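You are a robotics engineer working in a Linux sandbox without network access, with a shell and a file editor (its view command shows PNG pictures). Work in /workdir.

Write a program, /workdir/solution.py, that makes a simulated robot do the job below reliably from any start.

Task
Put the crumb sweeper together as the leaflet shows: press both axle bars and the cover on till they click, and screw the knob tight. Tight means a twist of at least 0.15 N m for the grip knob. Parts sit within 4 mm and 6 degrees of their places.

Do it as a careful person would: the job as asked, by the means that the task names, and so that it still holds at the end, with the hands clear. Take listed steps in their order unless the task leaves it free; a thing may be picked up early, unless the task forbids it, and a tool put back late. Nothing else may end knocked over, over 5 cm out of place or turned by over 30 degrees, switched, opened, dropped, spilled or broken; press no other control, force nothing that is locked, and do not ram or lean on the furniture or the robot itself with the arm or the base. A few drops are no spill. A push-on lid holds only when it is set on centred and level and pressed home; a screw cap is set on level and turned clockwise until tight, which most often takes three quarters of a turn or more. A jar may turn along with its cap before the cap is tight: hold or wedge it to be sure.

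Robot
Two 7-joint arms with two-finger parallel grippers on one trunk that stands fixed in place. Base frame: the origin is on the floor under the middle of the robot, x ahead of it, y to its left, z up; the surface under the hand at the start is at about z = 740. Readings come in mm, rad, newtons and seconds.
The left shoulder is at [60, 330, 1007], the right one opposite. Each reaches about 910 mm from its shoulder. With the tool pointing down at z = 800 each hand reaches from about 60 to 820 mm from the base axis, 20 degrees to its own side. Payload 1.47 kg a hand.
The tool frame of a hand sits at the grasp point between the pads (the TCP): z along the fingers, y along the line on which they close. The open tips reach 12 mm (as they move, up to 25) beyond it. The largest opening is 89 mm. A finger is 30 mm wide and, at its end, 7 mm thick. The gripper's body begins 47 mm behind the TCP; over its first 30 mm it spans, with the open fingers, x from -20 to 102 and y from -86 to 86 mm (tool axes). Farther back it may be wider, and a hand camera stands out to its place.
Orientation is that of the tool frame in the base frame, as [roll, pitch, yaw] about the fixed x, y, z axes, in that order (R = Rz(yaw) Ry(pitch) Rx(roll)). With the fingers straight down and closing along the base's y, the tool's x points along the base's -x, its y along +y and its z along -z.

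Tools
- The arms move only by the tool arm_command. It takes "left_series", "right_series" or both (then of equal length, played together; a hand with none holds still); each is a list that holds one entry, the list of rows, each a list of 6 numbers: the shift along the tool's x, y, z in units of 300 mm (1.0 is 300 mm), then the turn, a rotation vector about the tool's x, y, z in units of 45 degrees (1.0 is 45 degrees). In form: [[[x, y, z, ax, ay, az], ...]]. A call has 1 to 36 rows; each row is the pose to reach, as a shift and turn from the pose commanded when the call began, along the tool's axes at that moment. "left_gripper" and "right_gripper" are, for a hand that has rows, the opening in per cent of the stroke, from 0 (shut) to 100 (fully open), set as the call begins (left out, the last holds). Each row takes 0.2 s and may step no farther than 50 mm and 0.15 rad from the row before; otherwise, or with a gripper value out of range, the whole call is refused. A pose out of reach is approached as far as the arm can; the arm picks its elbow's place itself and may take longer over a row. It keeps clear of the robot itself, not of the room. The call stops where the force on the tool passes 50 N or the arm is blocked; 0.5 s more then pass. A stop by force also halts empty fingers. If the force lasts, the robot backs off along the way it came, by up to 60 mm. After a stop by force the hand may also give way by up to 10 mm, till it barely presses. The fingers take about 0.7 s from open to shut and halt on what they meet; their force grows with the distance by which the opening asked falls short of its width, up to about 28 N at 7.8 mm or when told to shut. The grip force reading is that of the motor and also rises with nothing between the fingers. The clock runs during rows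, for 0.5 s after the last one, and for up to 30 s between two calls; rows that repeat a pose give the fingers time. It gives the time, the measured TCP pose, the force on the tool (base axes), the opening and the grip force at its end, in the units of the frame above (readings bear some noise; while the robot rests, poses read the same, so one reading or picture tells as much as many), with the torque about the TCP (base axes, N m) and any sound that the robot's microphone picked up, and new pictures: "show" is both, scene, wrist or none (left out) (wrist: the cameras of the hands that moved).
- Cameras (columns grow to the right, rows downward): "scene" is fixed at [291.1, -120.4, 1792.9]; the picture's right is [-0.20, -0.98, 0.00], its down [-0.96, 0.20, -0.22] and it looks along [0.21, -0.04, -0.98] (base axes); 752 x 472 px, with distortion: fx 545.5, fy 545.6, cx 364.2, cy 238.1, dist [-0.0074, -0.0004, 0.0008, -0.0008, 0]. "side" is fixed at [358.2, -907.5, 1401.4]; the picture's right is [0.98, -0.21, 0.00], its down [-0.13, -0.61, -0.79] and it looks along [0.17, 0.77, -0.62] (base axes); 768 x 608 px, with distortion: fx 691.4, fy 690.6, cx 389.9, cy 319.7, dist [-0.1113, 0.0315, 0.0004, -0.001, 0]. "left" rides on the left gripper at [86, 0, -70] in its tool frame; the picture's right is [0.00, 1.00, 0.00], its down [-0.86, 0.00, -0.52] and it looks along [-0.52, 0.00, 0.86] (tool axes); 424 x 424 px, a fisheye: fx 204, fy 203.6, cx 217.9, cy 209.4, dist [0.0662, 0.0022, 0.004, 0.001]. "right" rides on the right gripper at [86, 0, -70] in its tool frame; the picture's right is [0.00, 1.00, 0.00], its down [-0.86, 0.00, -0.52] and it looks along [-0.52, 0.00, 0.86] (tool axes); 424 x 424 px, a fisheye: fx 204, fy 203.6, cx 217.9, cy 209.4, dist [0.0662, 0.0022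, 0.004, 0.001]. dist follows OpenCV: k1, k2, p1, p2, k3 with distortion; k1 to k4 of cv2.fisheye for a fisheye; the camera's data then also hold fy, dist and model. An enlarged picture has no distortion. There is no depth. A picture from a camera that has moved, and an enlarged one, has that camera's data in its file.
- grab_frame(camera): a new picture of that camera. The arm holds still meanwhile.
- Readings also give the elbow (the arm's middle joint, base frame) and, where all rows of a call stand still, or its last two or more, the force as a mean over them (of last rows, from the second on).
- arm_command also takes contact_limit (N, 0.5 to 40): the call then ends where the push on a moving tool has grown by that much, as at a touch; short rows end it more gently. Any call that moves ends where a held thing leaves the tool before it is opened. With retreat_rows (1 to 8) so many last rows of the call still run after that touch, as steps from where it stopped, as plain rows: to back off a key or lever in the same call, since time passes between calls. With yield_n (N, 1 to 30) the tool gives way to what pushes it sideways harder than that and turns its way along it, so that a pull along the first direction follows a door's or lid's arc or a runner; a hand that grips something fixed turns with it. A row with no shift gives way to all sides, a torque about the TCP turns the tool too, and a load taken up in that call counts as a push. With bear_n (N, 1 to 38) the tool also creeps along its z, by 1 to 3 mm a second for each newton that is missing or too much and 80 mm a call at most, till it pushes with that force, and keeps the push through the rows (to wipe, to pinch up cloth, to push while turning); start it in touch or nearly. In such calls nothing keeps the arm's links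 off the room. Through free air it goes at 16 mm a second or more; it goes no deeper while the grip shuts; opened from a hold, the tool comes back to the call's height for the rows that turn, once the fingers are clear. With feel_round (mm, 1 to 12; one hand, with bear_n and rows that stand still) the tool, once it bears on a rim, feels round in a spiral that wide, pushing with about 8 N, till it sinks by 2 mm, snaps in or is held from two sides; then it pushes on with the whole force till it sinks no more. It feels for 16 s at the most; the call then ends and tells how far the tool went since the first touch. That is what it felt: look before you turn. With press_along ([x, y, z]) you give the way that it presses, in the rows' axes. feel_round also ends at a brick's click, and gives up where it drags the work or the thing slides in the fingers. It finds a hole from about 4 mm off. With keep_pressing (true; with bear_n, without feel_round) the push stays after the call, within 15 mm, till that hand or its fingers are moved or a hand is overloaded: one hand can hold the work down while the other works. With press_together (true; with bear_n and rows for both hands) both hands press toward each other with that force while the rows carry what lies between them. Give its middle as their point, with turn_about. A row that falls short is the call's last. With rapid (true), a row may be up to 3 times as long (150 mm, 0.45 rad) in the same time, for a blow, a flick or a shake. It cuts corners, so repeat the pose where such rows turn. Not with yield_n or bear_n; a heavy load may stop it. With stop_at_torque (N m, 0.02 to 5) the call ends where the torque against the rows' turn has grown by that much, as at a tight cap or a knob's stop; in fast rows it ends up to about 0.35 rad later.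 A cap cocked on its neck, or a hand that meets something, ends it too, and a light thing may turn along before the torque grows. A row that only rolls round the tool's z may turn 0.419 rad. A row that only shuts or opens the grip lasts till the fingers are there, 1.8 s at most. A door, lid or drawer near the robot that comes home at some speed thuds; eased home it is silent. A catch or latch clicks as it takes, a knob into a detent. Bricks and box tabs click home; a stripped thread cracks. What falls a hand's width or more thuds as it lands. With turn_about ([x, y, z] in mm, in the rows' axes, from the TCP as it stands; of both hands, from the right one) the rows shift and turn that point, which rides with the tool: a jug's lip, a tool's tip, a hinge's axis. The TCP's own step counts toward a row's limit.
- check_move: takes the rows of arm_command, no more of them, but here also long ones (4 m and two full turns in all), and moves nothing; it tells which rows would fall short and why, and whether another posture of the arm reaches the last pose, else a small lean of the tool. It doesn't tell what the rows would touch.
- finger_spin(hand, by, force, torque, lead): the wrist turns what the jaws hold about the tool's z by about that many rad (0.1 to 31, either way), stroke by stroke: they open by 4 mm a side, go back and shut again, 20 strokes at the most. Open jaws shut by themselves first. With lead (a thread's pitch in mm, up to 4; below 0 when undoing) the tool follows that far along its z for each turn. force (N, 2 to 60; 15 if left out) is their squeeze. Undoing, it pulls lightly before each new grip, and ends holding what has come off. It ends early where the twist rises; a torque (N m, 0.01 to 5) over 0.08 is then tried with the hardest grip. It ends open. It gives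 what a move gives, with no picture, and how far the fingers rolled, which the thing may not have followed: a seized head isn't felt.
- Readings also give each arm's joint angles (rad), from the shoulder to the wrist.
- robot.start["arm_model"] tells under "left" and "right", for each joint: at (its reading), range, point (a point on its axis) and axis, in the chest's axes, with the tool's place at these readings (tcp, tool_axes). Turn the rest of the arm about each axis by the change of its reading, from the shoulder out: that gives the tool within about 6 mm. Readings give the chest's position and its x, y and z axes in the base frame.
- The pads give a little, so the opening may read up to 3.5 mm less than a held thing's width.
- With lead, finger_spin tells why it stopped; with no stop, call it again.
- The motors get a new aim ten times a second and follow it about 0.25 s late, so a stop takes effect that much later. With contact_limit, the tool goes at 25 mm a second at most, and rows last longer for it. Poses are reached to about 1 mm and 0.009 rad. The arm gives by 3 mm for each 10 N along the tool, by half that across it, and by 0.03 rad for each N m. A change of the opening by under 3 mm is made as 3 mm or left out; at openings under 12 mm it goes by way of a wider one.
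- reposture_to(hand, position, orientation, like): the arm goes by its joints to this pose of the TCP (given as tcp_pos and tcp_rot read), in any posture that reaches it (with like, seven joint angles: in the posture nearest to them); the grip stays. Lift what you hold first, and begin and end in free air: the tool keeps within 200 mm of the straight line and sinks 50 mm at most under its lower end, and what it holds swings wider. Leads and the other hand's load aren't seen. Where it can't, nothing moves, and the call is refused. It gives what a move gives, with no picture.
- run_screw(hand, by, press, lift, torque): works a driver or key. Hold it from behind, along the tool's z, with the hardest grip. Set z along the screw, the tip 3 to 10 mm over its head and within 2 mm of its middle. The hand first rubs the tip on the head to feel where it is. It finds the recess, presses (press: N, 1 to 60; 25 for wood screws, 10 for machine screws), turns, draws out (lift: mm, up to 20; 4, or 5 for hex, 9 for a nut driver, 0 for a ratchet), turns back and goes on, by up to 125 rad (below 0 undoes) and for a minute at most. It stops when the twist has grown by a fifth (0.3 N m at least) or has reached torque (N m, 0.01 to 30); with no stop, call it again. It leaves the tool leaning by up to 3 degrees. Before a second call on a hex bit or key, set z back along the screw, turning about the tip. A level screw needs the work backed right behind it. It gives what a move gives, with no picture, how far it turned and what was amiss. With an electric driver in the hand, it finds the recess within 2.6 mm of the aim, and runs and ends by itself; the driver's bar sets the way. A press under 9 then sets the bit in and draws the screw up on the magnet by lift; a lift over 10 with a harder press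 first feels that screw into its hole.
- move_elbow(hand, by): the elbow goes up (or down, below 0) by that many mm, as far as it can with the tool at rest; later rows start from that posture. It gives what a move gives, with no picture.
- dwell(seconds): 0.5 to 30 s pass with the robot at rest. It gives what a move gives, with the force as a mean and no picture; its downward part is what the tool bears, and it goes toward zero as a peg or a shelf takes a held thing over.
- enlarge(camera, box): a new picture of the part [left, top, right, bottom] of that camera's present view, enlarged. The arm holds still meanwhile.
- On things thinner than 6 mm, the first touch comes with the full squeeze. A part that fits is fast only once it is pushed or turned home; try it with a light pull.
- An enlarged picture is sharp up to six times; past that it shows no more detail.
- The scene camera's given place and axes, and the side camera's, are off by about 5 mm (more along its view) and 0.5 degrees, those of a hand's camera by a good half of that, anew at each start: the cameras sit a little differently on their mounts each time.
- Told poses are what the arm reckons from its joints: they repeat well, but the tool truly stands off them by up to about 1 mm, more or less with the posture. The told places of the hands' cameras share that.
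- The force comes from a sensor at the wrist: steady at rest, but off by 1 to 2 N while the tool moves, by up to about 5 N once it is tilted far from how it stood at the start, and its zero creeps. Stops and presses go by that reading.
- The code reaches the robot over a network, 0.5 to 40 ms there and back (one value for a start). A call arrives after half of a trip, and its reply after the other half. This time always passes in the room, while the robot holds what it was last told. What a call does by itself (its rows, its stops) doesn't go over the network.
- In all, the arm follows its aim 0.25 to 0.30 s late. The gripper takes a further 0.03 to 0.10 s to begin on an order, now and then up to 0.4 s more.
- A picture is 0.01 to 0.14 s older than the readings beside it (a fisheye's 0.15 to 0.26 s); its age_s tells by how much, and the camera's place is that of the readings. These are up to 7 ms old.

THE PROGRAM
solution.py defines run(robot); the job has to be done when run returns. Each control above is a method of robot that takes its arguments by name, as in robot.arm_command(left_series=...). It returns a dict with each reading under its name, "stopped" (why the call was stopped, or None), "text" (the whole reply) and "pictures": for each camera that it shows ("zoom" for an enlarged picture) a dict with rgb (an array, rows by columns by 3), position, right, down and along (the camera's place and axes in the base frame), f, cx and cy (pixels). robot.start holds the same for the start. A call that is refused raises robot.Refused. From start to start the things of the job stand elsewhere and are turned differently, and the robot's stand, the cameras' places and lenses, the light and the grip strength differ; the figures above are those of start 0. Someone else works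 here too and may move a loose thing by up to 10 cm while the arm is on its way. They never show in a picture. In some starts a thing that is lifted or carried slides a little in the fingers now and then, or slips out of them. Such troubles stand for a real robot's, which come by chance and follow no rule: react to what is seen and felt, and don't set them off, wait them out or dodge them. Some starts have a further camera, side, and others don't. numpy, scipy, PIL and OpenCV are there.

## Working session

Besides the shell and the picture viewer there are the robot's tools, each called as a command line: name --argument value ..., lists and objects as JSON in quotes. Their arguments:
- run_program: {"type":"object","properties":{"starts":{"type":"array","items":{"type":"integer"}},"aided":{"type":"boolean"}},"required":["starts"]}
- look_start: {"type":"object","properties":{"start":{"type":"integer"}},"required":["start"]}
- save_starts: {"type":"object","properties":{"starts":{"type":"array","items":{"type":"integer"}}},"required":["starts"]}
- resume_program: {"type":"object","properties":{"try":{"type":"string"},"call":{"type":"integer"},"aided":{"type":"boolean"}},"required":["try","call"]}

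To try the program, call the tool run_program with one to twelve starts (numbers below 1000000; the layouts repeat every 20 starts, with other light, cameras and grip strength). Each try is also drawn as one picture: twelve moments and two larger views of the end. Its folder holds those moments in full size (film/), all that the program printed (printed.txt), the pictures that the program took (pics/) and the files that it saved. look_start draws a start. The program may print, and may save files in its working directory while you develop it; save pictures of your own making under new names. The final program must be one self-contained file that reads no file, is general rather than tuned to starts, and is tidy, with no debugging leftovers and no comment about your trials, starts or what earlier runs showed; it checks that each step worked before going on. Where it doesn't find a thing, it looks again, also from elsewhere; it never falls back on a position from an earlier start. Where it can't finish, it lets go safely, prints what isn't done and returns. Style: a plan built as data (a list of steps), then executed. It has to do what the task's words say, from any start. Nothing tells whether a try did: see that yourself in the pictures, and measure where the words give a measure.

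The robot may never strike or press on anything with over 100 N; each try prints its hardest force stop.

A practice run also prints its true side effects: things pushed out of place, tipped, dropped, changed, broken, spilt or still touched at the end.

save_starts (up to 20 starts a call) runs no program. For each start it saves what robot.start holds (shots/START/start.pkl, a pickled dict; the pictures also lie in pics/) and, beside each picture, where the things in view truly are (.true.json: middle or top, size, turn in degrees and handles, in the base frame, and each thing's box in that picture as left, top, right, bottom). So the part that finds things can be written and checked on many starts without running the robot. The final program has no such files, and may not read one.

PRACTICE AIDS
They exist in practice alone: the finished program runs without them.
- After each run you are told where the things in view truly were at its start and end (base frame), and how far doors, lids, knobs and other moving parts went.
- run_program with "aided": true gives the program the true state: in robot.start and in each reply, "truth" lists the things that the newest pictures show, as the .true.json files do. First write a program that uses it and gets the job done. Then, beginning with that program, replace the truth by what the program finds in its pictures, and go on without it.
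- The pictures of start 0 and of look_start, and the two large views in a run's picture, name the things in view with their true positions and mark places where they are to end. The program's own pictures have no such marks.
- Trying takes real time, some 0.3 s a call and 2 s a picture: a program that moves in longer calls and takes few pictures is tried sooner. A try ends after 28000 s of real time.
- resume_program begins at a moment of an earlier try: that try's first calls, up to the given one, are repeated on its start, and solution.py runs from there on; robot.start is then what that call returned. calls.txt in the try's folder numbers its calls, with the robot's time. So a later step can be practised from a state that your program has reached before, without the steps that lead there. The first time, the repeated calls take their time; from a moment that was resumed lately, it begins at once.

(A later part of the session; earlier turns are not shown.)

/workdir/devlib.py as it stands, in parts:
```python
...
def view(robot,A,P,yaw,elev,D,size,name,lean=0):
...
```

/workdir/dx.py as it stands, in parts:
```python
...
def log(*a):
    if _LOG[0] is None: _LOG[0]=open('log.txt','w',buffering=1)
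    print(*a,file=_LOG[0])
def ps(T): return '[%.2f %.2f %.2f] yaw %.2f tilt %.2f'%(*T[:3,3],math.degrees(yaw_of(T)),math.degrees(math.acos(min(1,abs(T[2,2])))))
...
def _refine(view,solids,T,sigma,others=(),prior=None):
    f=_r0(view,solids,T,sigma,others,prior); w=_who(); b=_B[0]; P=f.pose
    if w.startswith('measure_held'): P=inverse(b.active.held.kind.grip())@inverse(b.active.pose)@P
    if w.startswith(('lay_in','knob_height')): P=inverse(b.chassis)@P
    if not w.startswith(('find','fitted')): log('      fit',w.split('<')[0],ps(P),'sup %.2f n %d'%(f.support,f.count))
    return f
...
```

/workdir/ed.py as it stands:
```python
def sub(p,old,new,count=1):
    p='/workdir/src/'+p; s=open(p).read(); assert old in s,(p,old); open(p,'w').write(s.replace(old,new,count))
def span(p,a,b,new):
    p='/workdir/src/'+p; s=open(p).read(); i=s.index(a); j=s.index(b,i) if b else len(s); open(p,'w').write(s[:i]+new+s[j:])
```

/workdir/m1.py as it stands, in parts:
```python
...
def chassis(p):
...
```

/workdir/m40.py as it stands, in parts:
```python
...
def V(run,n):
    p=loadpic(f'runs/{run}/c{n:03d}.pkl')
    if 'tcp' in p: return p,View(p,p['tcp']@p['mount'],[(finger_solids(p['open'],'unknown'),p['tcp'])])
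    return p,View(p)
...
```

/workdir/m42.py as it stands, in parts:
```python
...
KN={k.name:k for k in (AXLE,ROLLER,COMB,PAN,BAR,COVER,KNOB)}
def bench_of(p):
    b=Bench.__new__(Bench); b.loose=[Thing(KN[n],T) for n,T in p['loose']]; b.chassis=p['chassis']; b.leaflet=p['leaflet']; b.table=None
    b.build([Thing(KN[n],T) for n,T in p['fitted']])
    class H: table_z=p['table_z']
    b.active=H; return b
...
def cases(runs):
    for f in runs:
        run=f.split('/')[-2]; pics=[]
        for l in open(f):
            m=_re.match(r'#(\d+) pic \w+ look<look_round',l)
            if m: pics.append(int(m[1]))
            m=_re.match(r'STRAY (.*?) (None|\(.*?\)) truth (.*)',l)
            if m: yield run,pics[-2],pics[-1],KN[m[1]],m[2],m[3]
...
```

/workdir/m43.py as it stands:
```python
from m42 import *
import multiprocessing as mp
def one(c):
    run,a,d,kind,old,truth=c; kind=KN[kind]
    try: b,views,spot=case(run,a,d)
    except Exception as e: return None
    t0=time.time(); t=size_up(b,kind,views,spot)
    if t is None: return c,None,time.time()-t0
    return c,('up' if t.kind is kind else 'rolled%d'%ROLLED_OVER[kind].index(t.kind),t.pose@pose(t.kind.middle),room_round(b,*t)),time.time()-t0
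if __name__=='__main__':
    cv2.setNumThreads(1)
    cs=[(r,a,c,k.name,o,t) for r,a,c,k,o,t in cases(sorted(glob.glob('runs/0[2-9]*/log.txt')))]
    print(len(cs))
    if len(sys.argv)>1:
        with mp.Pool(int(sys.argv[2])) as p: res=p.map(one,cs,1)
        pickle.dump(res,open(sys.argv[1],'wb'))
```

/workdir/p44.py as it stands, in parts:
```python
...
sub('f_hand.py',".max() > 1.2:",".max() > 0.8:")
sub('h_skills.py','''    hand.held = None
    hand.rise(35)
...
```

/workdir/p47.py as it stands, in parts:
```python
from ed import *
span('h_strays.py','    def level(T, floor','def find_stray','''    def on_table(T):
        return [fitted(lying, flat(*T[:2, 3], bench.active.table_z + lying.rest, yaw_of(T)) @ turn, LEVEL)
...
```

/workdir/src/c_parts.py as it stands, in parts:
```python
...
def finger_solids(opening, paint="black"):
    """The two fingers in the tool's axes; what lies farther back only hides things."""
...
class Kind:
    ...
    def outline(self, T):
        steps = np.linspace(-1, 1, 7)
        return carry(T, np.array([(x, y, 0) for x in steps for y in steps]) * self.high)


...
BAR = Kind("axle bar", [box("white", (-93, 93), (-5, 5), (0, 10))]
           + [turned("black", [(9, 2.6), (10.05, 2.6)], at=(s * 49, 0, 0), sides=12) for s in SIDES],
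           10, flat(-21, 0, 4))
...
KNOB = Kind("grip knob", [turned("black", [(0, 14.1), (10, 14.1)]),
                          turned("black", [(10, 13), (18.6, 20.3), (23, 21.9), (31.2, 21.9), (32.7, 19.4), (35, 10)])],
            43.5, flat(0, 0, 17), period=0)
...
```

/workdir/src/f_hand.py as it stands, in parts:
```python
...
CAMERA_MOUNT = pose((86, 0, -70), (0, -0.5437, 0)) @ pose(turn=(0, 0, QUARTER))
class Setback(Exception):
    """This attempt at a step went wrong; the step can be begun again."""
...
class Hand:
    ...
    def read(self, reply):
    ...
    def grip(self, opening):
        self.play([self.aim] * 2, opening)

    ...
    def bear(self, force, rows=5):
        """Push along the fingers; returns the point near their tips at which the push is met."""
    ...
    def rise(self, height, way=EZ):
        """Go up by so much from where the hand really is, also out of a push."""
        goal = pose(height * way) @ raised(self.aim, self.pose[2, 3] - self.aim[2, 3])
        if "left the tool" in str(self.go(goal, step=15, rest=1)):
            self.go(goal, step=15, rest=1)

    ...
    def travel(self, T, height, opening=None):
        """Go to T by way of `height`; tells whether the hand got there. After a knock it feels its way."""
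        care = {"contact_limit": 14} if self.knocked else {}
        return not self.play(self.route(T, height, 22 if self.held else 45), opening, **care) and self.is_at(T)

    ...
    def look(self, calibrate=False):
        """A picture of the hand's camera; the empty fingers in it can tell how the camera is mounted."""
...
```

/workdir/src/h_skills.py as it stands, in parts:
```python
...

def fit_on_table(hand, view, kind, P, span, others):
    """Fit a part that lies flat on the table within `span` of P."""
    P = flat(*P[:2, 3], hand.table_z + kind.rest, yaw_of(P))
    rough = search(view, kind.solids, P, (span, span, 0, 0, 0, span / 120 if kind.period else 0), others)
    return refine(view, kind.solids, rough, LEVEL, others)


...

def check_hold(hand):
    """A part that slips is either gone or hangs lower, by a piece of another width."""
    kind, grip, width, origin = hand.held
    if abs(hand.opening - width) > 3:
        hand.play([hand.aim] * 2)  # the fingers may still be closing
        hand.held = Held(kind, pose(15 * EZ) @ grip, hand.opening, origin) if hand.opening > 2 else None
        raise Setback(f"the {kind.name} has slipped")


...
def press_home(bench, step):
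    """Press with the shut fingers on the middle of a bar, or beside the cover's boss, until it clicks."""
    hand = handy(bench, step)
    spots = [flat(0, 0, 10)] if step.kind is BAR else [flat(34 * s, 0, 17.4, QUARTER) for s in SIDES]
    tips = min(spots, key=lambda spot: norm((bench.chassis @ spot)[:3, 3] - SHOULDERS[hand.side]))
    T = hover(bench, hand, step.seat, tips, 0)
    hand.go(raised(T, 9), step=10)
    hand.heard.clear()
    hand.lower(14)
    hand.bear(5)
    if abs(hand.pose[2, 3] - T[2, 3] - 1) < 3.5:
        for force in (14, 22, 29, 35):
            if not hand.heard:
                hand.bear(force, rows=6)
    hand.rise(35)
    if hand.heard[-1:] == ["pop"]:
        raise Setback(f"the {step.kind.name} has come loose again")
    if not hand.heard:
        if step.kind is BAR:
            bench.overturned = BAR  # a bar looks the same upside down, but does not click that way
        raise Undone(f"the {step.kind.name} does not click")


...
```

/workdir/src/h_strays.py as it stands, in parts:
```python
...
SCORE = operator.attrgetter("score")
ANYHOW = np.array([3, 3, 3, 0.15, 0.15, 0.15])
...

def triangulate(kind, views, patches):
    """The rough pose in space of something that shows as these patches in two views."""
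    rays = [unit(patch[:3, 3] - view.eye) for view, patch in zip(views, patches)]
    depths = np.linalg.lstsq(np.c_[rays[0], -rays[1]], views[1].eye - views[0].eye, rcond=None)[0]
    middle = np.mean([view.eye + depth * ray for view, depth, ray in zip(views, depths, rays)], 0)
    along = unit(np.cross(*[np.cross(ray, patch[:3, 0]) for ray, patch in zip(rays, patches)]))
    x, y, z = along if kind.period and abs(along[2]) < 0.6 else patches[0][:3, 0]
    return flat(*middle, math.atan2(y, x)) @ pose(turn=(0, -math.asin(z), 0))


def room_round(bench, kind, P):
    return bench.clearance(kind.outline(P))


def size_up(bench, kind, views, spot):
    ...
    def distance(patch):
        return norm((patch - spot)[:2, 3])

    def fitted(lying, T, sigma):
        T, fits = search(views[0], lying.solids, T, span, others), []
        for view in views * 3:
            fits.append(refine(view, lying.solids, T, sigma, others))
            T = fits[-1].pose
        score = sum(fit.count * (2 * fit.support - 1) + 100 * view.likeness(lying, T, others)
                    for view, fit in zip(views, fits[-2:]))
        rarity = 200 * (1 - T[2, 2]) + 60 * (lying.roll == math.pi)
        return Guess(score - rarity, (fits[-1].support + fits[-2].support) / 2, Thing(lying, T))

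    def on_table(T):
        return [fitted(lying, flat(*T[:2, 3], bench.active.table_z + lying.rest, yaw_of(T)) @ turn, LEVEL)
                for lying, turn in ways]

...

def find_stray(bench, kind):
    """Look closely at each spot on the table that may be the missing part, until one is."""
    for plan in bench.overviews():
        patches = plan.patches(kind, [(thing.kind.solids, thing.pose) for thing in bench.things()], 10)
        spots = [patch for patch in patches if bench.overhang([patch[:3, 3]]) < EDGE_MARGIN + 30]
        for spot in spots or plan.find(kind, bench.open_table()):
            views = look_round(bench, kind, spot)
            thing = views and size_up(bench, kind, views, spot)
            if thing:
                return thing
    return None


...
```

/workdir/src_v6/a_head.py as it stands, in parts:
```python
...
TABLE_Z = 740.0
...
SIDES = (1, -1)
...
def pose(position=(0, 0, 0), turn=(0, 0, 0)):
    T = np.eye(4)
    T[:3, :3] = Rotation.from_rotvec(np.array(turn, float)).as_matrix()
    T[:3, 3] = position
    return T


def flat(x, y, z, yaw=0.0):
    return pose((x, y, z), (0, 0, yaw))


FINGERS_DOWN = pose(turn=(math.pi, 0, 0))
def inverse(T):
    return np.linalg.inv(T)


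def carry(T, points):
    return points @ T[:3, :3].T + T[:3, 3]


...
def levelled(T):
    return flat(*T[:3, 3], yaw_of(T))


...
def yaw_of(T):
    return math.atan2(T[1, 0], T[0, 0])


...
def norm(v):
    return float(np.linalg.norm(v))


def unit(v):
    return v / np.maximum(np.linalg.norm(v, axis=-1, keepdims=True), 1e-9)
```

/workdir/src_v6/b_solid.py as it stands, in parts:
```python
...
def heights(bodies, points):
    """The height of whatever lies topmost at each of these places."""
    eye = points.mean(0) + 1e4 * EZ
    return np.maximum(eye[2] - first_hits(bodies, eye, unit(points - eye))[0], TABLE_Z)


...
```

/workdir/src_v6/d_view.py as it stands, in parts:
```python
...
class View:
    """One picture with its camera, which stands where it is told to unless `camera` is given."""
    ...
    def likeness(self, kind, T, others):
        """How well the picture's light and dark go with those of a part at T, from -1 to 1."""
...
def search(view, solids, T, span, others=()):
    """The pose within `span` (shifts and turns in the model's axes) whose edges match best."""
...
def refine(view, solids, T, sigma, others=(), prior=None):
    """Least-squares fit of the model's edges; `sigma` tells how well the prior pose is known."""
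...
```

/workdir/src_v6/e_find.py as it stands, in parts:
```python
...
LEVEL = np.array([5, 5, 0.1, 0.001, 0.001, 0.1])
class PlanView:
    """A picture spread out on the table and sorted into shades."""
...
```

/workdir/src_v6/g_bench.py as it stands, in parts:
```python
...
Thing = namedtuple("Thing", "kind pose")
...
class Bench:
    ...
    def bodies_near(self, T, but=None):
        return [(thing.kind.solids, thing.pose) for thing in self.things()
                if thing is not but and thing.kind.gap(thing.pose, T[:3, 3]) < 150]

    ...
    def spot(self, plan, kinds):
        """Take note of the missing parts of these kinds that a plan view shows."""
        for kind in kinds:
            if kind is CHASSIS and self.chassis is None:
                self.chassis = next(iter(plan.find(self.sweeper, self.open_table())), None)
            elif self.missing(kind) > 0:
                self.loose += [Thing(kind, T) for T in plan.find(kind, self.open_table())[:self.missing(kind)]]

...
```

```bash
cd /workdir; cp -r src src_v6b; python3 - <<'P'
import sys; sys.path.insert(0,'/workdir')
from ed import *
span('h_strays.py','def triangulate(','def room_round','''def triangulate(kind, views, patches):
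    """The rough pose in space of something that shows as these patches in two views, and how unlikely that is."""
    rays = [unit(patch[:3, 3] - view.eye) for view, patch in zip(views, patches)]
    depths = np.linalg.lstsq(np.c_[rays[0], -rays[1]], views[1].eye - views[0].eye, rcond=None)[0]
    a, b = (view.eye + depth * ray for view, depth, ray in zip(views, depths, rays))
    along = unit(np.cross(*[np.cross(ray, patch[:3, 0]) for ray, patch in zip(rays, patches)]))
    x, y, z = along if kind.period and abs(along[2]) < 0.6 else patches[0][:3, 0]
    doubt = norm(a - b) + max(0, abs(a[2] - TABLE_Z - 35) - 35)
    return flat(*(a + b) / 2, math.atan2(y, x)) @ pose(turn=(0, -math.asin(z), 0)), doubt


''')
span('h_strays.py','    def on_table(T):','def find_stray','''    def resting(T, ground=bench.active.table_z):
        return [fitted(lying, flat(*T[:2, 3], ground + lying.rest, yaw_of(T)) @ turn, LEVEL) for lying, turn in ways]

    def uncovered(guess):
        middle = carry(guess.thing.pose, guess.thing.kind.middle[None])
        return heights(others, middle)[0] < middle[0, 2] + 8

    patches = [sorted((patch for patch in PlanView(view).patches(kind, others, 4) if distance(patch) < 100),
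                      key=distance) for view in views]
    guesses = resting(next((some[0] for some in patches if some and distance(some[0]) < 60), spot))
    if all(patches):
        rough, _ = min((triangulate(kind, views, pair) for pair in itertools.product(*patches)),
                       key=lambda option: distance(option[0]) + 3 * option[1])
        free = max((fitted(lying, rough @ turn @ pose(-lying.middle), ANYHOW) for lying, turn in ways), key=SCORE)
        ground = np.median(heights(others, kind.outline(rough)))
        if room_round(bench, *free.thing) > 3:
            guesses += resting(flat(*carry(free.thing.pose, free.thing.kind.middle), yaw_of(rough)))
        else:
            guesses += [free] + (resting(rough, ground) if ground > TABLE_Z + 5 else [])
    best = max(filter(uncovered, guesses), key=SCORE, default=None)
    return best.thing if best and best.support > 0.5 else None


''')
P
cat > m44.py <<'P'
from m43 import *
if __name__=='__main__':
    cs=[(r,a,c,k.name,o,t) for r,a,c,k,o,t in cases(sys.argv[2:])][:int(sys.argv[1])]
    with mp.Pool(2) as p:
        for r in p.imap(one,cs):
            c,n,t=r; print(c[:4],c[4],'->',n and (n[0],ps(n[1]),'room %.0f'%n[2]),'%.0fs'%t,flush=True)
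P
OMP_NUM_THREADS=1 python3 m44.py 12 runs/042_start112/log.txt
```

```text
('042_start112', 260, 262, 'grip knob') None -> None 14s
('042_start112', 265, 267, 'grip knob') None -> None 7s
('042_start112', 272, 274, 'grip knob') None -> None 12s
('042_start112', 279, 281, 'grip knob') ('up', '[505.41 -511.52 757.22] yaw -0.38 tilt 0.00', 'room 154') -> ('up', '[505.41 -511.52 757.22] yaw -0.37 tilt 0.00', 'room 154') 4s
('042_start112', 299, 301, 'grip knob') None -> ('up', '[546.14 -270.26 792.60] yaw 165.73 tilt 0.83', 'room 0') 19s
('042_start112', 304, 306, 'grip knob') None -> None 11s
('042_start112', 309, 311, 'grip knob') None -> None 5s
('042_start112', 316, 318, 'grip knob') None -> None 13s
('042_start112', 323, 325, 'grip knob') ('rolled0', '[586.46 -171.17 761.80] yaw 91.34 tilt 0.00', 'room 0') -> ('up', '[546.70 -269.14 792.96] yaw 125.26 tilt 0.42', 'room 0') 22s
('042_start112', 338, 340, 'grip knob') ('rolled0', '[514.96 -277.25 761.86] yaw -94.67 tilt 0.00', 'room 0') -> ('up', '[546.74 -270.36 793.06] yaw 127.78 tilt 2.36', 'room 0') 29s
('042_start112', 349, 351, 'grip knob') None -> ('up', '[546.69 -270.67 792.65] yaw -178.62 tilt 1.09', 'room 0') 23s
('042_start112', 354, 356, 'grip knob') None -> None 14s
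```

```bash
cd /workdir; sed -i 's/if distance(patch) < 100),/if distance(patch) < 130),/' src/h_strays.py; cat > m45.py <<'P'
from m43 import *
if __name__=='__main__':
    cv2.setNumThreads(1)
    cs=[]; 
    for f in sys.argv[1:]:
        L=[(r,a,c,k.name,o,t) for r,a,c,k,o,t in cases([f])]
        cs+=[c for c in L if c[4]!='None'][:14]+[c for c in L if c[4]=='None'][:4]
    print(len(cs),flush=True); same=0
    with mp.Pool(2) as p:
        for r in p.imap(one,cs):
            if r is None: continue
            c,n,t=r; o=eval(c[4])
            if (o is None and n is None) or (o and n and o[0]==n[0] and norm(np.array(o[1][1:].split(']')[0].split(),float)-n[1][:3,3])<2): same+=1; continue
            print(c[:4],c[4],'->',n and (n[0],ps(n[1]),'room %.0f'%n[2]),c[5],flush=True)
    print('same',same)
P
OMP_NUM_THREADS=1 nohup python3 m45.py runs/02[6-9]*/log.txt runs/03[79]*/log.txt runs/04[0-2]*/log.txt > v/reg1.txt 2>&1 &
sleep 2; grep -h -A1 "look<sight<pick" runs/0[23]*/log.txt runs/04*/log.txt | grep -c fit_on
```

```text
1165
```

```bash
cd /workdir; python3 - <<'P'
import sys; sys.path.insert(0,'/workdir')
from ed import *
span('h_skills.py','def fit_on_table(','def check_hold','''def merit(fit):
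    return fit.count * (2 * fit.support - 1)


def fit_on_table(hand, view, kind, P, span, others):
    """Fit a part that lies flat on the table near P. Long edges fit anywhere, so it is also slid lengthwise."""
    P = flat(*P[:2, 3], hand.table_z + kind.rest, yaw_of(P))
    rough = search(view, kind.solids, P, (span, span, 0, 0, 0, span / 120 if kind.period else 0), others)
    fit = refine(view, kind.solids, rough, LEVEL, others)
    slides = [side * x for x in np.arange(8, kind.high[0] + 12, 4) for side in SIDES if kind.period]
    rivals = [refine(view, kind.solids, fit.pose @ flat(x, 0, 0), LEVEL, others) for x in slides]
    return max([fit] + [rival for rival in rivals if norm((rival.pose - fit.pose)[:2, 3]) > 4], key=merit)


def sight(bench, hand, kind, P, span):
    """Measure a part that should lie near P; it is looked for all round if it is not there."""
    view = hand.look(calibrate=True)
    fit = fit_on_table(hand, view, kind, P, span, bench.bodies_near(P))
    off = norm((fit.pose - P)[:2, 3])
    found = fit.support > (0.4 if off < 1.5 else 0.55)
    if found and off < 1.5 * span:
        return levelled(fit.pose)
    if kind in bench.parts:
        bench.loose += [Thing(kind, levelled(fit.pose))] * found
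        bench.spot(PlanView(view), [kind])
    raise Setback(f"the {kind.name} is not where it was")


''')
sub('h_strays.py','''score = sum(fit.count * (2 * fit.support - 1) + 100 * view.likeness(lying, T, others)
                    for view, fit in zip(views, fits[-2:]))''','''score = sum(merit(fit) + 100 * view.likeness(lying, T, others) for view, fit in zip(views, fits[-2:]))''')
sub('h_skills.py','''    if abs(hand.pose[2, 3] - T[2, 3] - 1) < 3.5:
        for force in (14, 22, 29, 35):
            if not hand.heard:
                hand.bear(force, rows=6)
''','''    seated = abs(hand.pose[2, 3] - T[2, 3] - 1) < 3.5
    for force in (14, 22, 29, 35):
        if seated and not hand.heard:
            hand.bear(force, rows=6)
''')
sub('h_skills.py','''        if step.kind is BAR:
            bench.overturned''','''        if seated and step.kind is BAR:
            bench.overturned''')
P
cat > m46.py <<'P'
from m42 import *
import multiprocessing as mp
def sights(f):
    run=f.split('/')[-2]; L=open(f).read().split('\n'); kind=None
    for i,l in enumerate(L):
        m=_re.match(r'== PICK (.*) (left|right) lean',l)
        if m: kind=m[1]
        m=_re.match(r'#(\d+) pic \w+ look<sight<pick',l)
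        if m:
            for k in (1,2):
                g=_re.match(r'\s+fit fit_on_table \[(.*?)\] yaw (\S+) tilt \S+ sup (\S+)',L[i+k])
                if g: yield run,int(m[1]),kind,flat(*map(float,g[1].split()),math.radians(float(g[2]))),float(g[3])
def one(c):
    run,n,kind,P,sup=c; p,v=V(run,n)
    if p['chassis'] is None: return None
    b=bench_of(p); t=time.time()
    f=fit_on_table(b.active,v,KN[kind],P,2,b.bodies_near(P))
    return c,f.pose,f.support,time.time()-t
if __name__=='__main__':
    cv2.setNumThreads(1)
    cs=[c for f in sys.argv[1:] for c in sights(f) if c[2]!=KNOB.name]; print(len(cs),flush=True); ts=[]
    with mp.Pool(2) as p:
        for r in p.imap(one,cs):
            if r is None: continue
            c,T,s,t=r; ts.append(t); d=inverse(c[3])@T
            if norm(d[:2,3])>1.5: print(c[:3],'sup',c[4],'->',d[:2,3],'%.2f'%s,flush=True)
    print(np.mean(ts),np.max(ts))
P
sleep 500; cat v/reg1.txt
```

```text
185
('026_start10', 443, 445, 'crumb pan') ('up', '[700.91 -67.06 772.04] yaw -172.89 tilt 35.27', 'room 0') -> ('up', '[703.46 -65.43 781.77] yaw -177.66 tilt 40.48', 'room 0') ([702.0, -66.0, 778.0], 41)
('026_start5', 160, 162, 'comb') ('up', '[433.70 -37.37 750.83] yaw -148.21 tilt 0.01', 'room 39') -> ('rolled1', '[433.72 -37.07 750.84] yaw 31.68 tilt 0.01', 'room 39') ([435.0, -37.0, 751.0], 180)
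('028_start14', 256, 258, 'crumb pan') ('rolled0', '[542.78 -187.42 773.13] yaw -15.19 tilt 14.30', 'room 0') -> ('rolled0', '[541.74 -190.60 772.55] yaw 162.80 tilt 22.72', 'room 0') ([541.0, -189.0, 769.0], 46)
('028_start7', 62, 64, 'wheel axle') ('up', '[476.72 -47.54 748.91] yaw -179.90 tilt 0.00', 'room 17') -> ('up', '[482.30 -47.51 749.04] yaw 0.17 tilt 0.01', 'room 12') ([477.0, -47.0, 749.0], 89)
('039_start219', 42, 44, 'grip knob') ('rolled1', '[421.55 -287.46 761.90] yaw -1.03 tilt 0.00', 'room 78') -> ('rolled0', '[421.55 -287.46 761.90] yaw -1.03 tilt 0.00', 'room 78') None
('040_start200', 127, 129, 'grip knob') ('rolled1', '[636.35 -289.76 761.72] yaw 11.98 tilt 0.00', 'room 65') -> ('rolled0', '[636.35 -289.76 761.72] yaw 11.98 tilt 0.00', 'room 65') None
('042_start101', 249, 251, 'grip knob') ('rolled2', '[364.99 -113.62 760.72] yaw 155.56 tilt 1.92', 'room 0') -> ('rolled2', '[363.31 -113.01 756.63] yaw -172.95 tilt 0.00', 'room 3') None
('042_start112', 323, 325, 'grip knob') ('rolled0', '[586.46 -171.17 761.80] yaw 91.34 tilt 0.00', 'room 0') -> ('up', '[546.70 -269.14 792.96] yaw 125.26 tilt 0.42', 'room 0') None
('042_start112', 338, 340, 'grip knob') ('rolled0', '[514.96 -277.25 761.86] yaw -94.67 tilt 0.00', 'room 0') -> ('up', '[546.74 -270.36 793.06] yaw 127.78 tilt 2.36', 'room 0') None
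('042_start112', 399, 401, 'grip knob') ('rolled1', '[533.93 -259.73 761.85] yaw -161.62 tilt 0.00', 'room 0') -> ('up', '[546.42 -269.49 793.19] yaw 119.81 tilt 1.17', 'room 0') None
('042_start112', 412, 414, 'grip knob') ('rolled1', '[528.76 -286.73 762.00] yaw -51.86 tilt 0.00', 'room 0') -> ('up', '[546.94 -270.38 792.76] yaw -176.79 tilt 1.98', 'room 0') None
('042_start112', 423, 425, 'grip knob') ('rolled0', '[521.51 -299.82 762.05] yaw 147.36 tilt 0.00', 'room 0') -> ('up', '[546.96 -270.48 792.81] yaw -174.83 tilt 2.24', 'room 0') None
('042_start112', 434, 436, 'grip knob') ('rolled1', '[530.57 -287.97 762.19] yaw -47.09 tilt 0.00', 'room 0') -> ('up', '[546.98 -270.39 792.86] yaw 175.70 tilt 1.52', 'room 0') None
('042_start112', 445, 447, 'grip knob') ('rolled1', '[526.38 -283.62 762.35] yaw -69.59 tilt 0.00', 'room 0') -> ('up', '[547.85 -270.08 793.51] yaw 162.20 tilt 2.09', 'room 0') None
('042_start112', 456, 458, 'grip knob') ('rolled0', '[519.06 -293.50 762.24] yaw 154.99 tilt 0.00', 'room 0') -> ('up', '[547.98 -270.49 792.81] yaw -168.98 tilt 2.01', 'room 0') None
('042_start112', 299, 301, 'grip knob') None -> ('up', '[546.14 -270.26 792.60] yaw 165.73 tilt 0.83', 'room 0') None
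('042_start220', 329, 331, 'grip knob') ('rolled0', '[539.49 -154.85 761.57] yaw -154.48 tilt 0.00', 'room 0') -> None None
('042_start220', 377, 379, 'grip knob') ('rolled0', '[544.13 -165.91 761.32] yaw 91.56 tilt 0.00', 'room 0') -> None None
('042_start220', 555, 557, 'grip knob') ('rolled0', '[544.18 -89.56 761.58] yaw 87.66 tilt 0.00', 'room 0') -> None None
```

```bash
cd /workdir; tail -n +20 v/reg1.txt; pgrep -f m45.py; grep -n "def merit" -A14 src/h_skills.py; grep -n "seated" src/h_skills.py
```

```text
('042_start220', 555, 557, 'grip knob') ('rolled0', '[544.18 -89.56 761.58] yaw 87.66 tilt 0.00', 'room 0') -> None None
('042_start220', 612, 614, 'grip knob') ('rolled0', '[541.39 -158.97 761.07] yaw 89.40 tilt 0.00', 'room 0') -> None None
same 165
42:def merit(fit):
43-    return fit.count * (2 * fit.support - 1)
44-
45-
46-def fit_on_table(hand, view, kind, P, span, others):
47-    """Fit a part that lies flat on the table near P. Long edges fit anywhere, so it is also slid lengthwise."""
48-    P = flat(*P[:2, 3], hand.table_z + kind.rest, yaw_of(P))
49-    rough = search(view, kind.solids, P, (span, span, 0, 0, 0, span / 120 if kind.period else 0), others)
50-    fit = refine(view, kind.solids, rough, LEVEL, others)
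51-    slides = [side * x for x in np.arange(8, kind.high[0] + 12, 4) for side in SIDES if kind.period]
52-    rivals = [refine(view, kind.solids, fit.pose @ flat(x, 0, 0), LEVEL, others) for x in slides]
53-    return max([fit] + [rival for rival in rivals if norm((rival.pose - fit.pose)[:2, 3]) > 4], key=merit)
54-
55-
56-def sight(bench, hand, kind, P, span):
351:    seated = abs(hand.pose[2, 3] - T[2, 3] - 1) < 3.5
353:        if seated and not hand.heard:
359:        if seated and step.kind is BAR:
```

```bash
cd /workdir; OMP_NUM_THREADS=1 timeout 560 python3 m46.py runs/042_start225/log.txt runs/041*/log.txt runs/042_start22[0-4]/log.txt
```

```text
Traceback (most recent call last):
  File "/workdir/m46.py", line 21, in <module>
    cs=[c for f in sys.argv[1:] for c in sights(f) if c[2]!=KNOB.name]; print(len(cs),flush=True); ts=[]
                                         ~~~~~~^^^
  File "/workdir/m46.py", line 6, in sights
    m=_re.match(r'== PICK (.*) (left|right) lean',l)
      ^^^
NameError: name '_re' is not defined. Did you mean: 're'?
```

```bash
cd /workdir; sed -i 's/_re\./re./g' m46.py; OMP_NUM_THREADS=1 timeout 560 python3 m46.py runs/042_start225/log.txt runs/041*/log.txt runs/042_start22[0-4]/log.txt
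```

```text
366
('042_start225', 27, 'wheel axle') sup 0.93 -> [-1.97 -0.03] 0.93
('042_start225', 149, 'axle bar') sup 0.21 -> [97.54  0.14] 0.28
('042_start225', 152, 'axle bar') sup 0.81 -> [25.59  0.01] 1.00
('042_start225', 154, 'axle bar') sup 0.82 -> [20.02 -0.  ] 1.00
('041_start101', 6, 'wheel axle') sup 0.93 -> [-0.11 -1.74] 0.68
('041_start101', 175, 'axle bar') sup 0.99 -> [-1.69  0.8 ] 0.94
('041_start102', 6, 'wheel axle') sup 0.86 -> [3.57 0.91] 0.87
('041_start102', 68, 'brush roller') sup 0.98 -> [-2.52 -1.59] 0.85
('041_start105', 27, 'wheel axle') sup 0.95 -> [3.74 0.21] 0.70
('041_start106', 87, 'comb') sup 0.96 -> [ 2.42 -0.69] 0.97
('041_start108', 6, 'wheel axle') sup 0.91 -> [0.31 3.99] 0.91
('041_start108', 127, 'crumb pan') sup 0.68 -> [3.87 0.93] 0.69
('041_start108', 129, 'crumb pan') sup 0.05 -> [-34.31   0.82] 0.04
('041_start110', 6, 'wheel axle') sup 0.91 -> [ 1.84 -2.05] 0.77
('041_start110', 67, 'brush roller') sup 0.79 -> [-1.54 -1.37] 0.80
('041_start112', 27, 'wheel axle') sup 0.89 -> [0.6  3.81] 0.92
('041_start116', 210, 'cover') sup 0.9 -> [-4.25 -2.8 ] 0.58
('041_start200', 27, 'wheel axle') sup 0.93 -> [ 1.5  -0.55] 0.89
('041_start219', 6, 'wheel axle') sup 0.92 -> [-2.21 -1.35] 0.55
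('042_start220', 6, 'wheel axle') sup 0.93 -> [ 4.39 -1.21] 0.81
('042_start220', 27, 'wheel axle') sup 0.91 -> [-1.39 -1.82] 0.90
('042_start220', 104, 'brush roller') sup 0.15 -> [-58.66   1.28] 0.45
('042_start221', 6, 'wheel axle') sup 0.95 -> [-1.77  2.11] 0.78
('042_start221', 204, 'cover') sup 0.86 -> [-9.08  1.12] 0.55
('042_start222', 67, 'brush roller') sup 0.9 -> [-3.13  2.68] 0.93
('042_start223', 6, 'wheel axle') sup 0.94 -> [1.83 1.21] 0.76
('042_start224', 6, 'wheel axle') sup 0.93 -> [2.45 1.36] 0.77
('042_start224', 67, 'brush roller') sup 0.78 -> [0.51 1.53] 0.78
0.8941731009978414 2.566831350326538
```

```bash
cd /workdir; cat > m47.py <<'P'
from m46 import *
want={('042_start225',27),('041_start101',6),('041_start101',175),('041_start102',6),('041_start102',68),('041_start105',27),('041_start106',87),('041_start108',6),('041_start108',127),('041_start112',27),('041_start116',210),('042_start220',6),('042_start221',204),('042_start222',67),('042_start220',104)}
for f in glob.glob('runs/04[12]*/log.txt'):
    for c in sights(f):
        if c[:2] in want:
            run,n,kind,P,sup=c; p,v=V(run,n); b=bench_of(p); k=KN[kind]; o=b.bodies_near(P)
            first=np.allclose(p['mount'],CAMERA_MOUNT)
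            v0=View(p,p['tcp']@CAMERA_MOUNT); fs=finger_solids(p['open'])
            ft=refine(v0,fs,search(v0,fs,p['tcp'],(10,8,10,0,0,0)),np.array([5,5,5,.003,.003,.003]),prior=p['tcp'])
            v=View(p,p['tcp']@inverse(ft.pose)@v0.pose,v.hides)
            g=fit_on_table(b.active,v,k,P,2,o)
            print(c[:3],'uncalibrated' if first else '',sup,(inverse(P)@g.pose)[:2,3],'%.2f'%g.support)
P
python3 m47.py
```

```text
('042_start222', 67, 'brush roller') uncalibrated 0.9 [0.01 0.01] 0.91
('042_start221', 204, 'cover') uncalibrated 0.86 [-0.01  0.01] 0.86
('042_start220', 6, 'wheel axle') uncalibrated 0.93 [ 0. -0.] 0.92
('042_start220', 104, 'brush roller')  0.15 [-58.34   1.26] 0.46
('041_start101', 6, 'wheel axle') uncalibrated 0.93 [-0.  0.] 0.93
('041_start101', 175, 'axle bar') uncalibrated 0.99 [0. 0.] 0.99
('041_start108', 6, 'wheel axle') uncalibrated 0.91 [-0.01  0.01] 0.91
('041_start108', 127, 'crumb pan') uncalibrated 0.68 [-0.02 -0.  ] 0.67
('041_start102', 6, 'wheel axle') uncalibrated 0.86 [0.01 0.01] 0.86
('041_start102', 68, 'brush roller') uncalibrated 0.98 [-0. -0.] 0.98
('041_start105', 27, 'wheel axle') uncalibrated 0.95 [ 0. -0.] 0.95
('041_start116', 210, 'cover') uncalibrated 0.9 [ 0. -0.] 0.90
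('041_start112', 27, 'wheel axle') uncalibrated 0.89 [ 0.   -0.01] 0.89
('041_start106', 87, 'comb') uncalibrated 0.96 [-0.01  0.  ] 0.96
('042_start225', 27, 'wheel axle') uncalibrated 0.93 [0. 0.] 0.93
```

```bash
cd /workdir; python3 - <<'P'
import sys; sys.path.insert(0,'/workdir')
from ed import *
sub('h_skills.py','''    return max([fit] + [rival for rival in rivals if norm((rival.pose - fit.pose)[:2, 3]) > 4], key=merit)
''','''    rivals = [rival for rival in rivals if rival.support > 0.55 and norm((rival.pose - fit.pose)[:2, 3]) > 4]
    return max([fit] + rivals, key=merit)
''')
sub('h_skills.py','''        bench.loose += [Thing(kind, levelled(fit.pose))] * found
''','''        if found:
            bench.loose.append(Thing(kind, levelled(fit.pose)))
''')
P
python3 - <<'P'
s=open('/workdir/dx.py').read()
s=s.replace("if not w.startswith(('find','fitted')): log(","if not w.startswith(('find','fitted','<listcomp>','fit_on_table')): log(")
s+='''_ft0=fit_on_table
def fit_on_table(*a):
    f=_ft0(*a); log('      fit fit_on_table',ps(f.pose),'sup %.2f n %d'%(f.support,f.count)); return f
'''
open('/workdir/dx.py','w').write(s)
P
cat > e12.py <<'P'

# the knob is let go over the cover, beside the boss
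_done=[]
_f0=fetch
def fetch(bench,kind,seat):
    hand=_f0(bench,kind,seat)
    if kind is KNOB and not _done:
        import random
        _done.append(1); rnd=random.Random(int(abs(bench.chassis[0,3]*1000)))
        d=rnd.choice([0,12,30,45,70])*rnd.choice([-1,1]); xy=carry(bench.chassis,np.array([d,rnd.uniform(-1,1)*min(20,abs(d)),0]))[:2]
        hand.travel(flat(*xy,869,yaw_of(hand.aim))@FINGERS_DOWN,869); hand.grip(70)
        hand.held=None; hand.rise(20); log('DROPPED',d); raise Setback('injected')
    return hand
P
./mk.sh e12.py
```

```text
(no output)
```

run_program --starts '[225,226,227,228,229,230,231,232]'

```text
start 225: the program ran to its end; ended at 668 s after 409 calls; force stops 0; side effects: none; picture: runs/043_start225/film.png
truly, at the start (base frame, mm): sweeper chassis middle [540.0, -150.0, 754.0], turned -90.0 degrees; wheel axle middle [425.0, -53.0, 749.0], turned -162.0 degrees; brush roller middle [412.0, -196.0, 752.0], turned -28.0 degrees; crumb pan middle [662.0, 58.0, 752.0], turned 103.0 degrees; wheel axle middle [616.0, 157.0, 749.0], turned -86.0 degrees; brush roller middle [368.0, 63.0, 752.0], turned 67.0 degrees; crumb pan middle [590.0, 36.0, 752.0], turned 6.0 degrees; brush comb middle [410.0, 176.0, 751.0], turned -127.0 degrees; axle bar middle [654.0, -145.0, 745.0], turned -108.0 degrees; axle bar middle [499.0, 77.0, 745.0], turned 102.0 degrees; sweeper cover middle [658.0, -438.0, 762.0], turned -92.0 degrees; grip knob middle [553.0, -412.0, 757.0], turned -174.0 degrees
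truly, at the end (base frame, mm): sweeper chassis middle [549.0, -146.0, 754.0], turned -93.0 degrees; sweeper cover middle [549.0, -146.0, 778.0], turned -93.0 degrees; grip knob middle [549.0, -146.0, 806.0], turned 65.0 degrees; toothpick pot middle [430.0, 715.0, 770.0], turned -90.0 degrees; soy sauce cruet middle [470.0, 800.0, 783.0], turned -90.0 degrees; white dish middle [635.0, 645.0, 748.0], turned -90.0 degrees; vinegar cruet middle [560.0, 795.0, 783.0], turned -90.0 degrees
set on the grip knob: injected
The sweeper is put together and its knob is tight.

start 226: the program ran to its end; ended at 1270 s after 637 calls; force stops 0; side effects: sw knob is still touched; picture: runs/043_start226/film.png
truly, at the start (base frame, mm): sweeper chassis middle [381.0, -76.0, 754.0], turned 112.0 degrees; wheel axle middle [270.0, 214.0, 749.0], turned -67.0 degrees; brush roller middle [346.0, 143.0, 752.0], turned 88.0 degrees; crumb pan middle [628.0, -26.0, 752.0], turned 26.0 degrees; wheel axle middle [462.0, 139.0, 749.0], turned 82.0 degrees; brush roller middle [525.0, 37.0, 752.0], turned 137.0 degrees; crumb pan middle [431.0, 187.0, 752.0], turned -92.0 degrees; brush comb middle [456.0, 345.0, 751.0], turned 63.0 degrees; axle bar middle [368.0, 78.0, 745.0], turned -168.0 degrees; axle bar middle [275.0, -178.0, 745.0], turned -92.0 degrees; sweeper cover middle [538.0, -361.0, 762.0], turned 46.0 degrees; grip knob middle [387.0, -377.0, 757.0], turned -105.0 degrees; leaflet middle [789.0, -114.0, 873.0], turned -89.0 degrees
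truly, at the end (base frame, mm): sweeper chassis middle [385.0, -77.0, 754.0], turned 113.0 degrees; sweeper cover middle [385.0, -77.0, 778.0], turned 113.0 degrees; grip knob middle [70.0, -207.0, 757.0], turned -65.0 degrees; white dish middle [535.0, 745.0, 748.0], turned -90.0 degrees; toothpick pot middle [330.0, 815.0, 770.0], turned -90.0 degrees; tasting cup middle [305.0, -840.0, 757.0], turned -90.0 degrees; funnel lid middle [395.0, -850.0, 748.0], turned -90.0 degrees; filter disc middle [490.0, -855.0, 767.0], turned -90.0 degrees; soy sauce cruet middle [370.0, 900.0, 783.0], turned -90.0 degrees; vinegar cruet middle [460.0, 895.0, 783.0], turned -90.0 degrees
put in the wheel axle: the wheel axle is not where it was
set on the grip knob: injected
set on the grip knob: the grip knob is not to be seen
set on the grip knob: the grip knob is not to be seen
set on the grip knob: the grip knob is not to be seen
set on the grip knob: the grip knob is not to be seen
set on the grip knob: the grip knob is not to be seen
set on the grip knob: the grip knob is not to be seen
set on the grip knob: the grip knob is not to be seen
set on the grip knob: the grip knob is not to be seen
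Not done: set on the grip knob, tighten the grip knob

start 227: the program ran to its end; ended at 853 s after 505 calls; force stops 0; side effects: sw knob on the floor; picture: runs/043_start227/film.png
truly, at the start (base frame, mm): sweeper chassis middle [510.0, 26.0, 754.0], turned 180.0 degrees; wheel axle middle [386.0, 189.0, 749.0], turned -126.0 degrees; brush roller middle [593.0, 123.0, 752.0], turned -90.0 degrees; crumb pan middle [690.0, 283.0, 752.0], turned -25.0 degrees; wheel axle middle [581.0, 251.0, 749.0], turned -52.0 degrees; brush roller middle [439.0, 368.0, 752.0], turned -141.0 degrees; crumb pan middle [571.0, -81.0, 752.0], turned 45.0 degrees; brush comb middle [566.0, 378.0, 751.0], turned 53.0 degrees; axle bar middle [377.0, -17.0, 745.0], turned -89.0 degrees; axle bar middle [319.0, 10.0, 745.0], turned -90.0 degrees; sweeper cover middle [589.0, -239.0, 762.0], turned 157.0 degrees; grip knob middle [340.0, -212.0, 757.0], turned 92.0 degrees; leaflet middle [835.0, 109.0, 873.0], turned -91.0 degrees
truly, at the end (base frame, mm): sweeper chassis middle [518.0, 26.0, 754.0], turned -180.0 degrees; sweeper cover middle [518.0, 26.0, 778.0], turned -180.0 degrees; grip knob middle [279.0, -784.0, 20.0], turned 45.0 degrees; tasting cup middle [355.0, -790.0, 757.0], turned -90.0 degrees; funnel lid middle [445.0, -800.0, 748.0], turned -90.0 degrees; filter disc middle [540.0, -805.0, 767.0], turned -90.0 degrees; tasting cup middle [355.0, -865.0, 757.0], turned -90.0 degrees; white dish middle [585.0, 795.0, 748.0], turned -90.0 degrees
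set on the grip knob: injected
set on the grip knob: the grip knob is not to be seen
set on the grip knob: the grip knob is not to be seen
set on the grip knob: the grip knob is not to be seen
set on the grip knob: the grip knob is not to be seen
set on the grip knob: the grip knob is not to be seen
set on the grip knob: the grip knob is not to be seen
set on the grip knob: the grip knob is not to be seen
set on the grip knob: the grip knob is not to be seen
Not done: set on the grip knob, tighten the grip knob

start 228: the program ran to its end; ended at 874 s after 510 calls; force stops 0; side effects: none; picture: runs/043_start228/film.png
truly, at the start (base frame, mm): sweeper chassis middle [552.0, -123.0, 754.0], turned -93.0 degrees; wheel axle middle [391.0, 29.0, 749.0], turned 166.0 degrees; brush roller middle [677.0, -208.0, 752.0], turned -139.0 degrees; crumb pan middle [700.0, -67.0, 752.0], turned 106.0 degrees; wheel axle middle [413.0, 141.0, 749.0], turned -67.0 degrees; brush roller middle [569.0, 171.0, 752.0], turned -80.0 degrees; crumb pan middle [736.0, 51.0, 752.0], turned 14.0 degrees; brush comb middle [658.0, 35.0, 751.0], turned -133.0 degrees; axle bar middle [377.0, -118.0, 745.0], turned -120.0 degrees; axle bar middle [453.0, -181.0, 745.0], turned 91.0 degrees; sweeper cover middle [531.0, -412.0, 762.0], turned -80.0 degrees; grip knob middle [361.0, -249.0, 757.0], turned -5.0 degrees
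truly, at the end (base frame, mm): sweeper chassis middle [562.0, -117.0, 754.0], turned -92.0 degrees; sweeper cover middle [562.0, -117.0, 778.0], turned -92.0 degrees; grip knob middle [562.0, -117.0, 806.0], turned 73.0 degrees; toothpick pot middle [430.0, 765.0, 770.0], turned -90.0 degrees; white dish middle [635.0, 695.0, 748.0], turned -90.0 degrees; soy sauce cruet middle [470.0, 850.0, 783.0], turned -90.0 degrees; vinegar cruet middle [560.0, 845.0, 783.0], turned -90.0 degrees
put in the crumb pan: the crumb pan is not where it was
put in the crumb pan: the arm did not get where it was sent
put in the cover: the cover has slipped
set on the grip knob: injected
set on the grip knob: the grip knob has slipped
The sweeper is put together and its knob is tight.

start 229: the program ran to its end; ended at 1246 s after 602 calls; force stops 0; side effects: none; picture: runs/043_start229/film.png
truly, at the start (base frame, mm): sweeper chassis middle [428.0, -85.0, 754.0], turned -97.0 degrees; wheel axle middle [406.0, 315.0, 749.0], turned -138.0 degrees; brush roller middle [584.0, -73.0, 752.0], turned -58.0 degrees; crumb pan middle [583.0, 293.0, 752.0], turned -59.0 degrees; wheel axle middle [343.0, 94.0, 749.0], turned 160.0 degrees; brush roller middle [477.0, 141.0, 752.0], turned 10.0 degrees; crumb pan middle [568.0, 159.0, 752.0], turned -83.0 degrees; brush comb middle [409.0, 132.0, 751.0], turned -167.0 degrees; axle bar middle [339.0, -83.0, 745.0], turned -83.0 degrees; axle bar middle [278.0, -13.0, 745.0], turned 93.0 degrees; sweeper cover middle [511.0, -363.0, 762.0], turned 61.0 degrees; grip knob middle [563.0, -191.0, 757.0], turned -95.0 degrees; leaflet middle [804.0, -7.0, 873.0], turned -84.0 degrees
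truly, at the end (base frame, mm): sweeper chassis middle [451.0, 39.0, 754.0], turned -97.0 degrees; sweeper cover middle [451.0, 39.0, 778.0], turned 83.0 degrees; grip knob middle [451.0, 39.0, 806.0], turned 137.0 degrees; white dish middle [535.0, 745.0, 748.0], turned -90.0 degrees; toothpick pot middle [330.0, 815.0, 770.0], turned -90.0 degrees; tasting cup middle [305.0, -840.0, 757.0], turned -90.0 degrees; funnel lid middle [395.0, -850.0, 748.0], turned -90.0 degrees; soy sauce cruet middle [370.0, 900.0, 783.0], turned -90.0 degrees
put in the wheel axle: the wheel axle has slipped
set on the grip knob: injected
tighten the grip knob: the knob is not on its stud
set on the grip knob: the grip knob is not to be seen
The sweeper is put together and its knob is tight.

start 230: the program ran to its end; ended at 822 s after 464 calls; force stops 0; side effects: none; picture: runs/043_start230/film.png
truly, at the start (base frame, mm): sweeper chassis middle [697.0, -101.0, 754.0], turned 92.0 degrees; wheel axle middle [512.0, -196.0, 749.0], turned -13.0 degrees; brush roller middle [764.0, 57.0, 752.0], turned -130.0 degrees; crumb pan middle [611.0, 196.0, 752.0], turned 15.0 degrees; wheel axle middle [634.0, 86.0, 749.0], turned -118.0 degrees; brush roller middle [490.0, 98.0, 752.0], turned -164.0 degrees; crumb pan middle [744.0, 182.0, 752.0], turned -139.0 degrees; brush comb middle [421.0, 156.0, 751.0], turned 24.0 degrees; axle bar middle [475.0, -6.0, 745.0], turned 158.0 degrees; axle bar middle [398.0, -207.0, 745.0], turned -79.0 degrees; sweeper cover middle [647.0, -381.0, 762.0], turned -82.0 degrees; grip knob middle [496.0, -303.0, 757.0], turned -57.0 degrees; leaflet middle [940.0, -143.0, 873.0], turned -95.0 degrees
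truly, at the end (base frame, mm): sweeper chassis middle [688.0, -102.0, 754.0], turned 95.0 degrees; sweeper cover middle [688.0, -102.0, 778.0], turned -85.0 degrees; grip knob middle [688.0, -102.0, 806.0], turned -88.0 degrees; toothpick pot middle [480.0, 765.0, 770.0], turned -90.0 degrees; soy sauce cruet middle [520.0, 850.0, 783.0], turned -90.0 degrees; white dish middle [685.0, 695.0, 748.0], turned -90.0 degrees
put in the brush roller: the brush roller has slipped
put in the axle bar: the sweeper had to be drawn nearer
set on the grip knob: injected
The sweeper is put together and its knob is tight.

start 231: the program ran to its end; ended at 787 s after 436 calls; force stops 0; side effects: none; picture: runs/043_start231/film.png
truly, at the start (base frame, mm): sweeper chassis middle [500.0, -206.0, 754.0], turned -180.0 degrees; wheel axle middle [660.0, -101.0, 749.0], turned 163.0 degrees; brush roller middle [394.0, 182.0, 752.0], turned 6.0 degrees; crumb pan middle [517.0, 203.0, 752.0], turned 104.0 degrees; wheel axle middle [480.0, 22.0, 749.0], turned -57.0 degrees; brush roller middle [493.0, -66.0, 752.0], turned 82.0 degrees; crumb pan middle [588.0, 36.0, 752.0], turned -94.0 degrees; brush comb middle [607.0, 133.0, 751.0], turned 99.0 degrees; axle bar middle [369.0, -134.0, 745.0], turned -89.0 degrees; axle bar middle [327.0, -82.0, 745.0], turned -95.0 degrees; sweeper cover middle [521.0, -433.0, 762.0], turned 163.0 degrees; grip knob middle [326.0, -297.0, 757.0], turned -17.0 degrees
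truly, at the end (base frame, mm): sweeper chassis middle [511.0, -209.0, 754.0], turned -178.0 degrees; sweeper cover middle [511.0, -209.0, 778.0], turned -178.0 degrees; grip knob middle [511.0, -209.0, 806.0], turned -168.0 degrees; white dish middle [585.0, 645.0, 748.0], turned -90.0 degrees; vinegar cruet middle [510.0, 795.0, 783.0], turned -90.0 degrees
set on the grip knob: injected
The sweeper is put together and its knob is tight.

start 232: the program ran to its end; ended at 854 s after 493 calls; force stops 0; side effects: none; picture: runs/043_start232/film.png
truly, at the start (base frame, mm): sweeper chassis middle [539.0, -232.0, 754.0], turned -86.0 degrees; wheel axle middle [618.0, -35.0, 749.0], turned -105.0 degrees; brush roller middle [536.0, 178.0, 752.0], turned 59.0 degrees; crumb pan middle [528.0, -42.0, 752.0], turned -2.0 degrees; wheel axle middle [641.0, 104.0, 749.0], turned 180.0 degrees; brush roller middle [560.0, 43.0, 752.0], turned 58.0 degrees; crumb pan middle [741.0, -17.0, 752.0], turned -73.0 degrees; brush comb middle [437.0, 59.0, 751.0], turned -81.0 degrees; axle bar middle [693.0, -220.0, 745.0], turned -34.0 degrees; axle bar middle [398.0, -288.0, 745.0], turned 106.0 degrees; sweeper cover middle [697.0, -510.0, 762.0], turned 172.0 degrees; grip knob middle [506.0, -511.0, 757.0], turned -126.0 degrees
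truly, at the end (base frame, mm): sweeper chassis middle [550.0, -220.0, 754.0], turned -85.0 degrees; sweeper cover middle [550.0, -220.0, 778.0], turned -85.0 degrees; grip knob middle [550.0, -220.0, 806.0], turned -131.0 degrees; toothpick pot middle [430.0, 665.0, 770.0], turned -90.0 degrees; soy sauce cruet middle [470.0, 750.0, 783.0], turned -90.0 degrees; vinegar cruet middle [560.0, 745.0, 783.0], turned -90.0 degrees; white dish middle [635.0, 595.0, 748.0], turned -90.0 degrees
put in the wheel axle: the wheel axle has slipped
put in the cover: the cover has slipped
  return _methods._mean(a, axis=axis, dtype=dtype,
  ret = um.true_divide(
set on the grip knob: injected
The sweeper is put together and its knob is tight.
```

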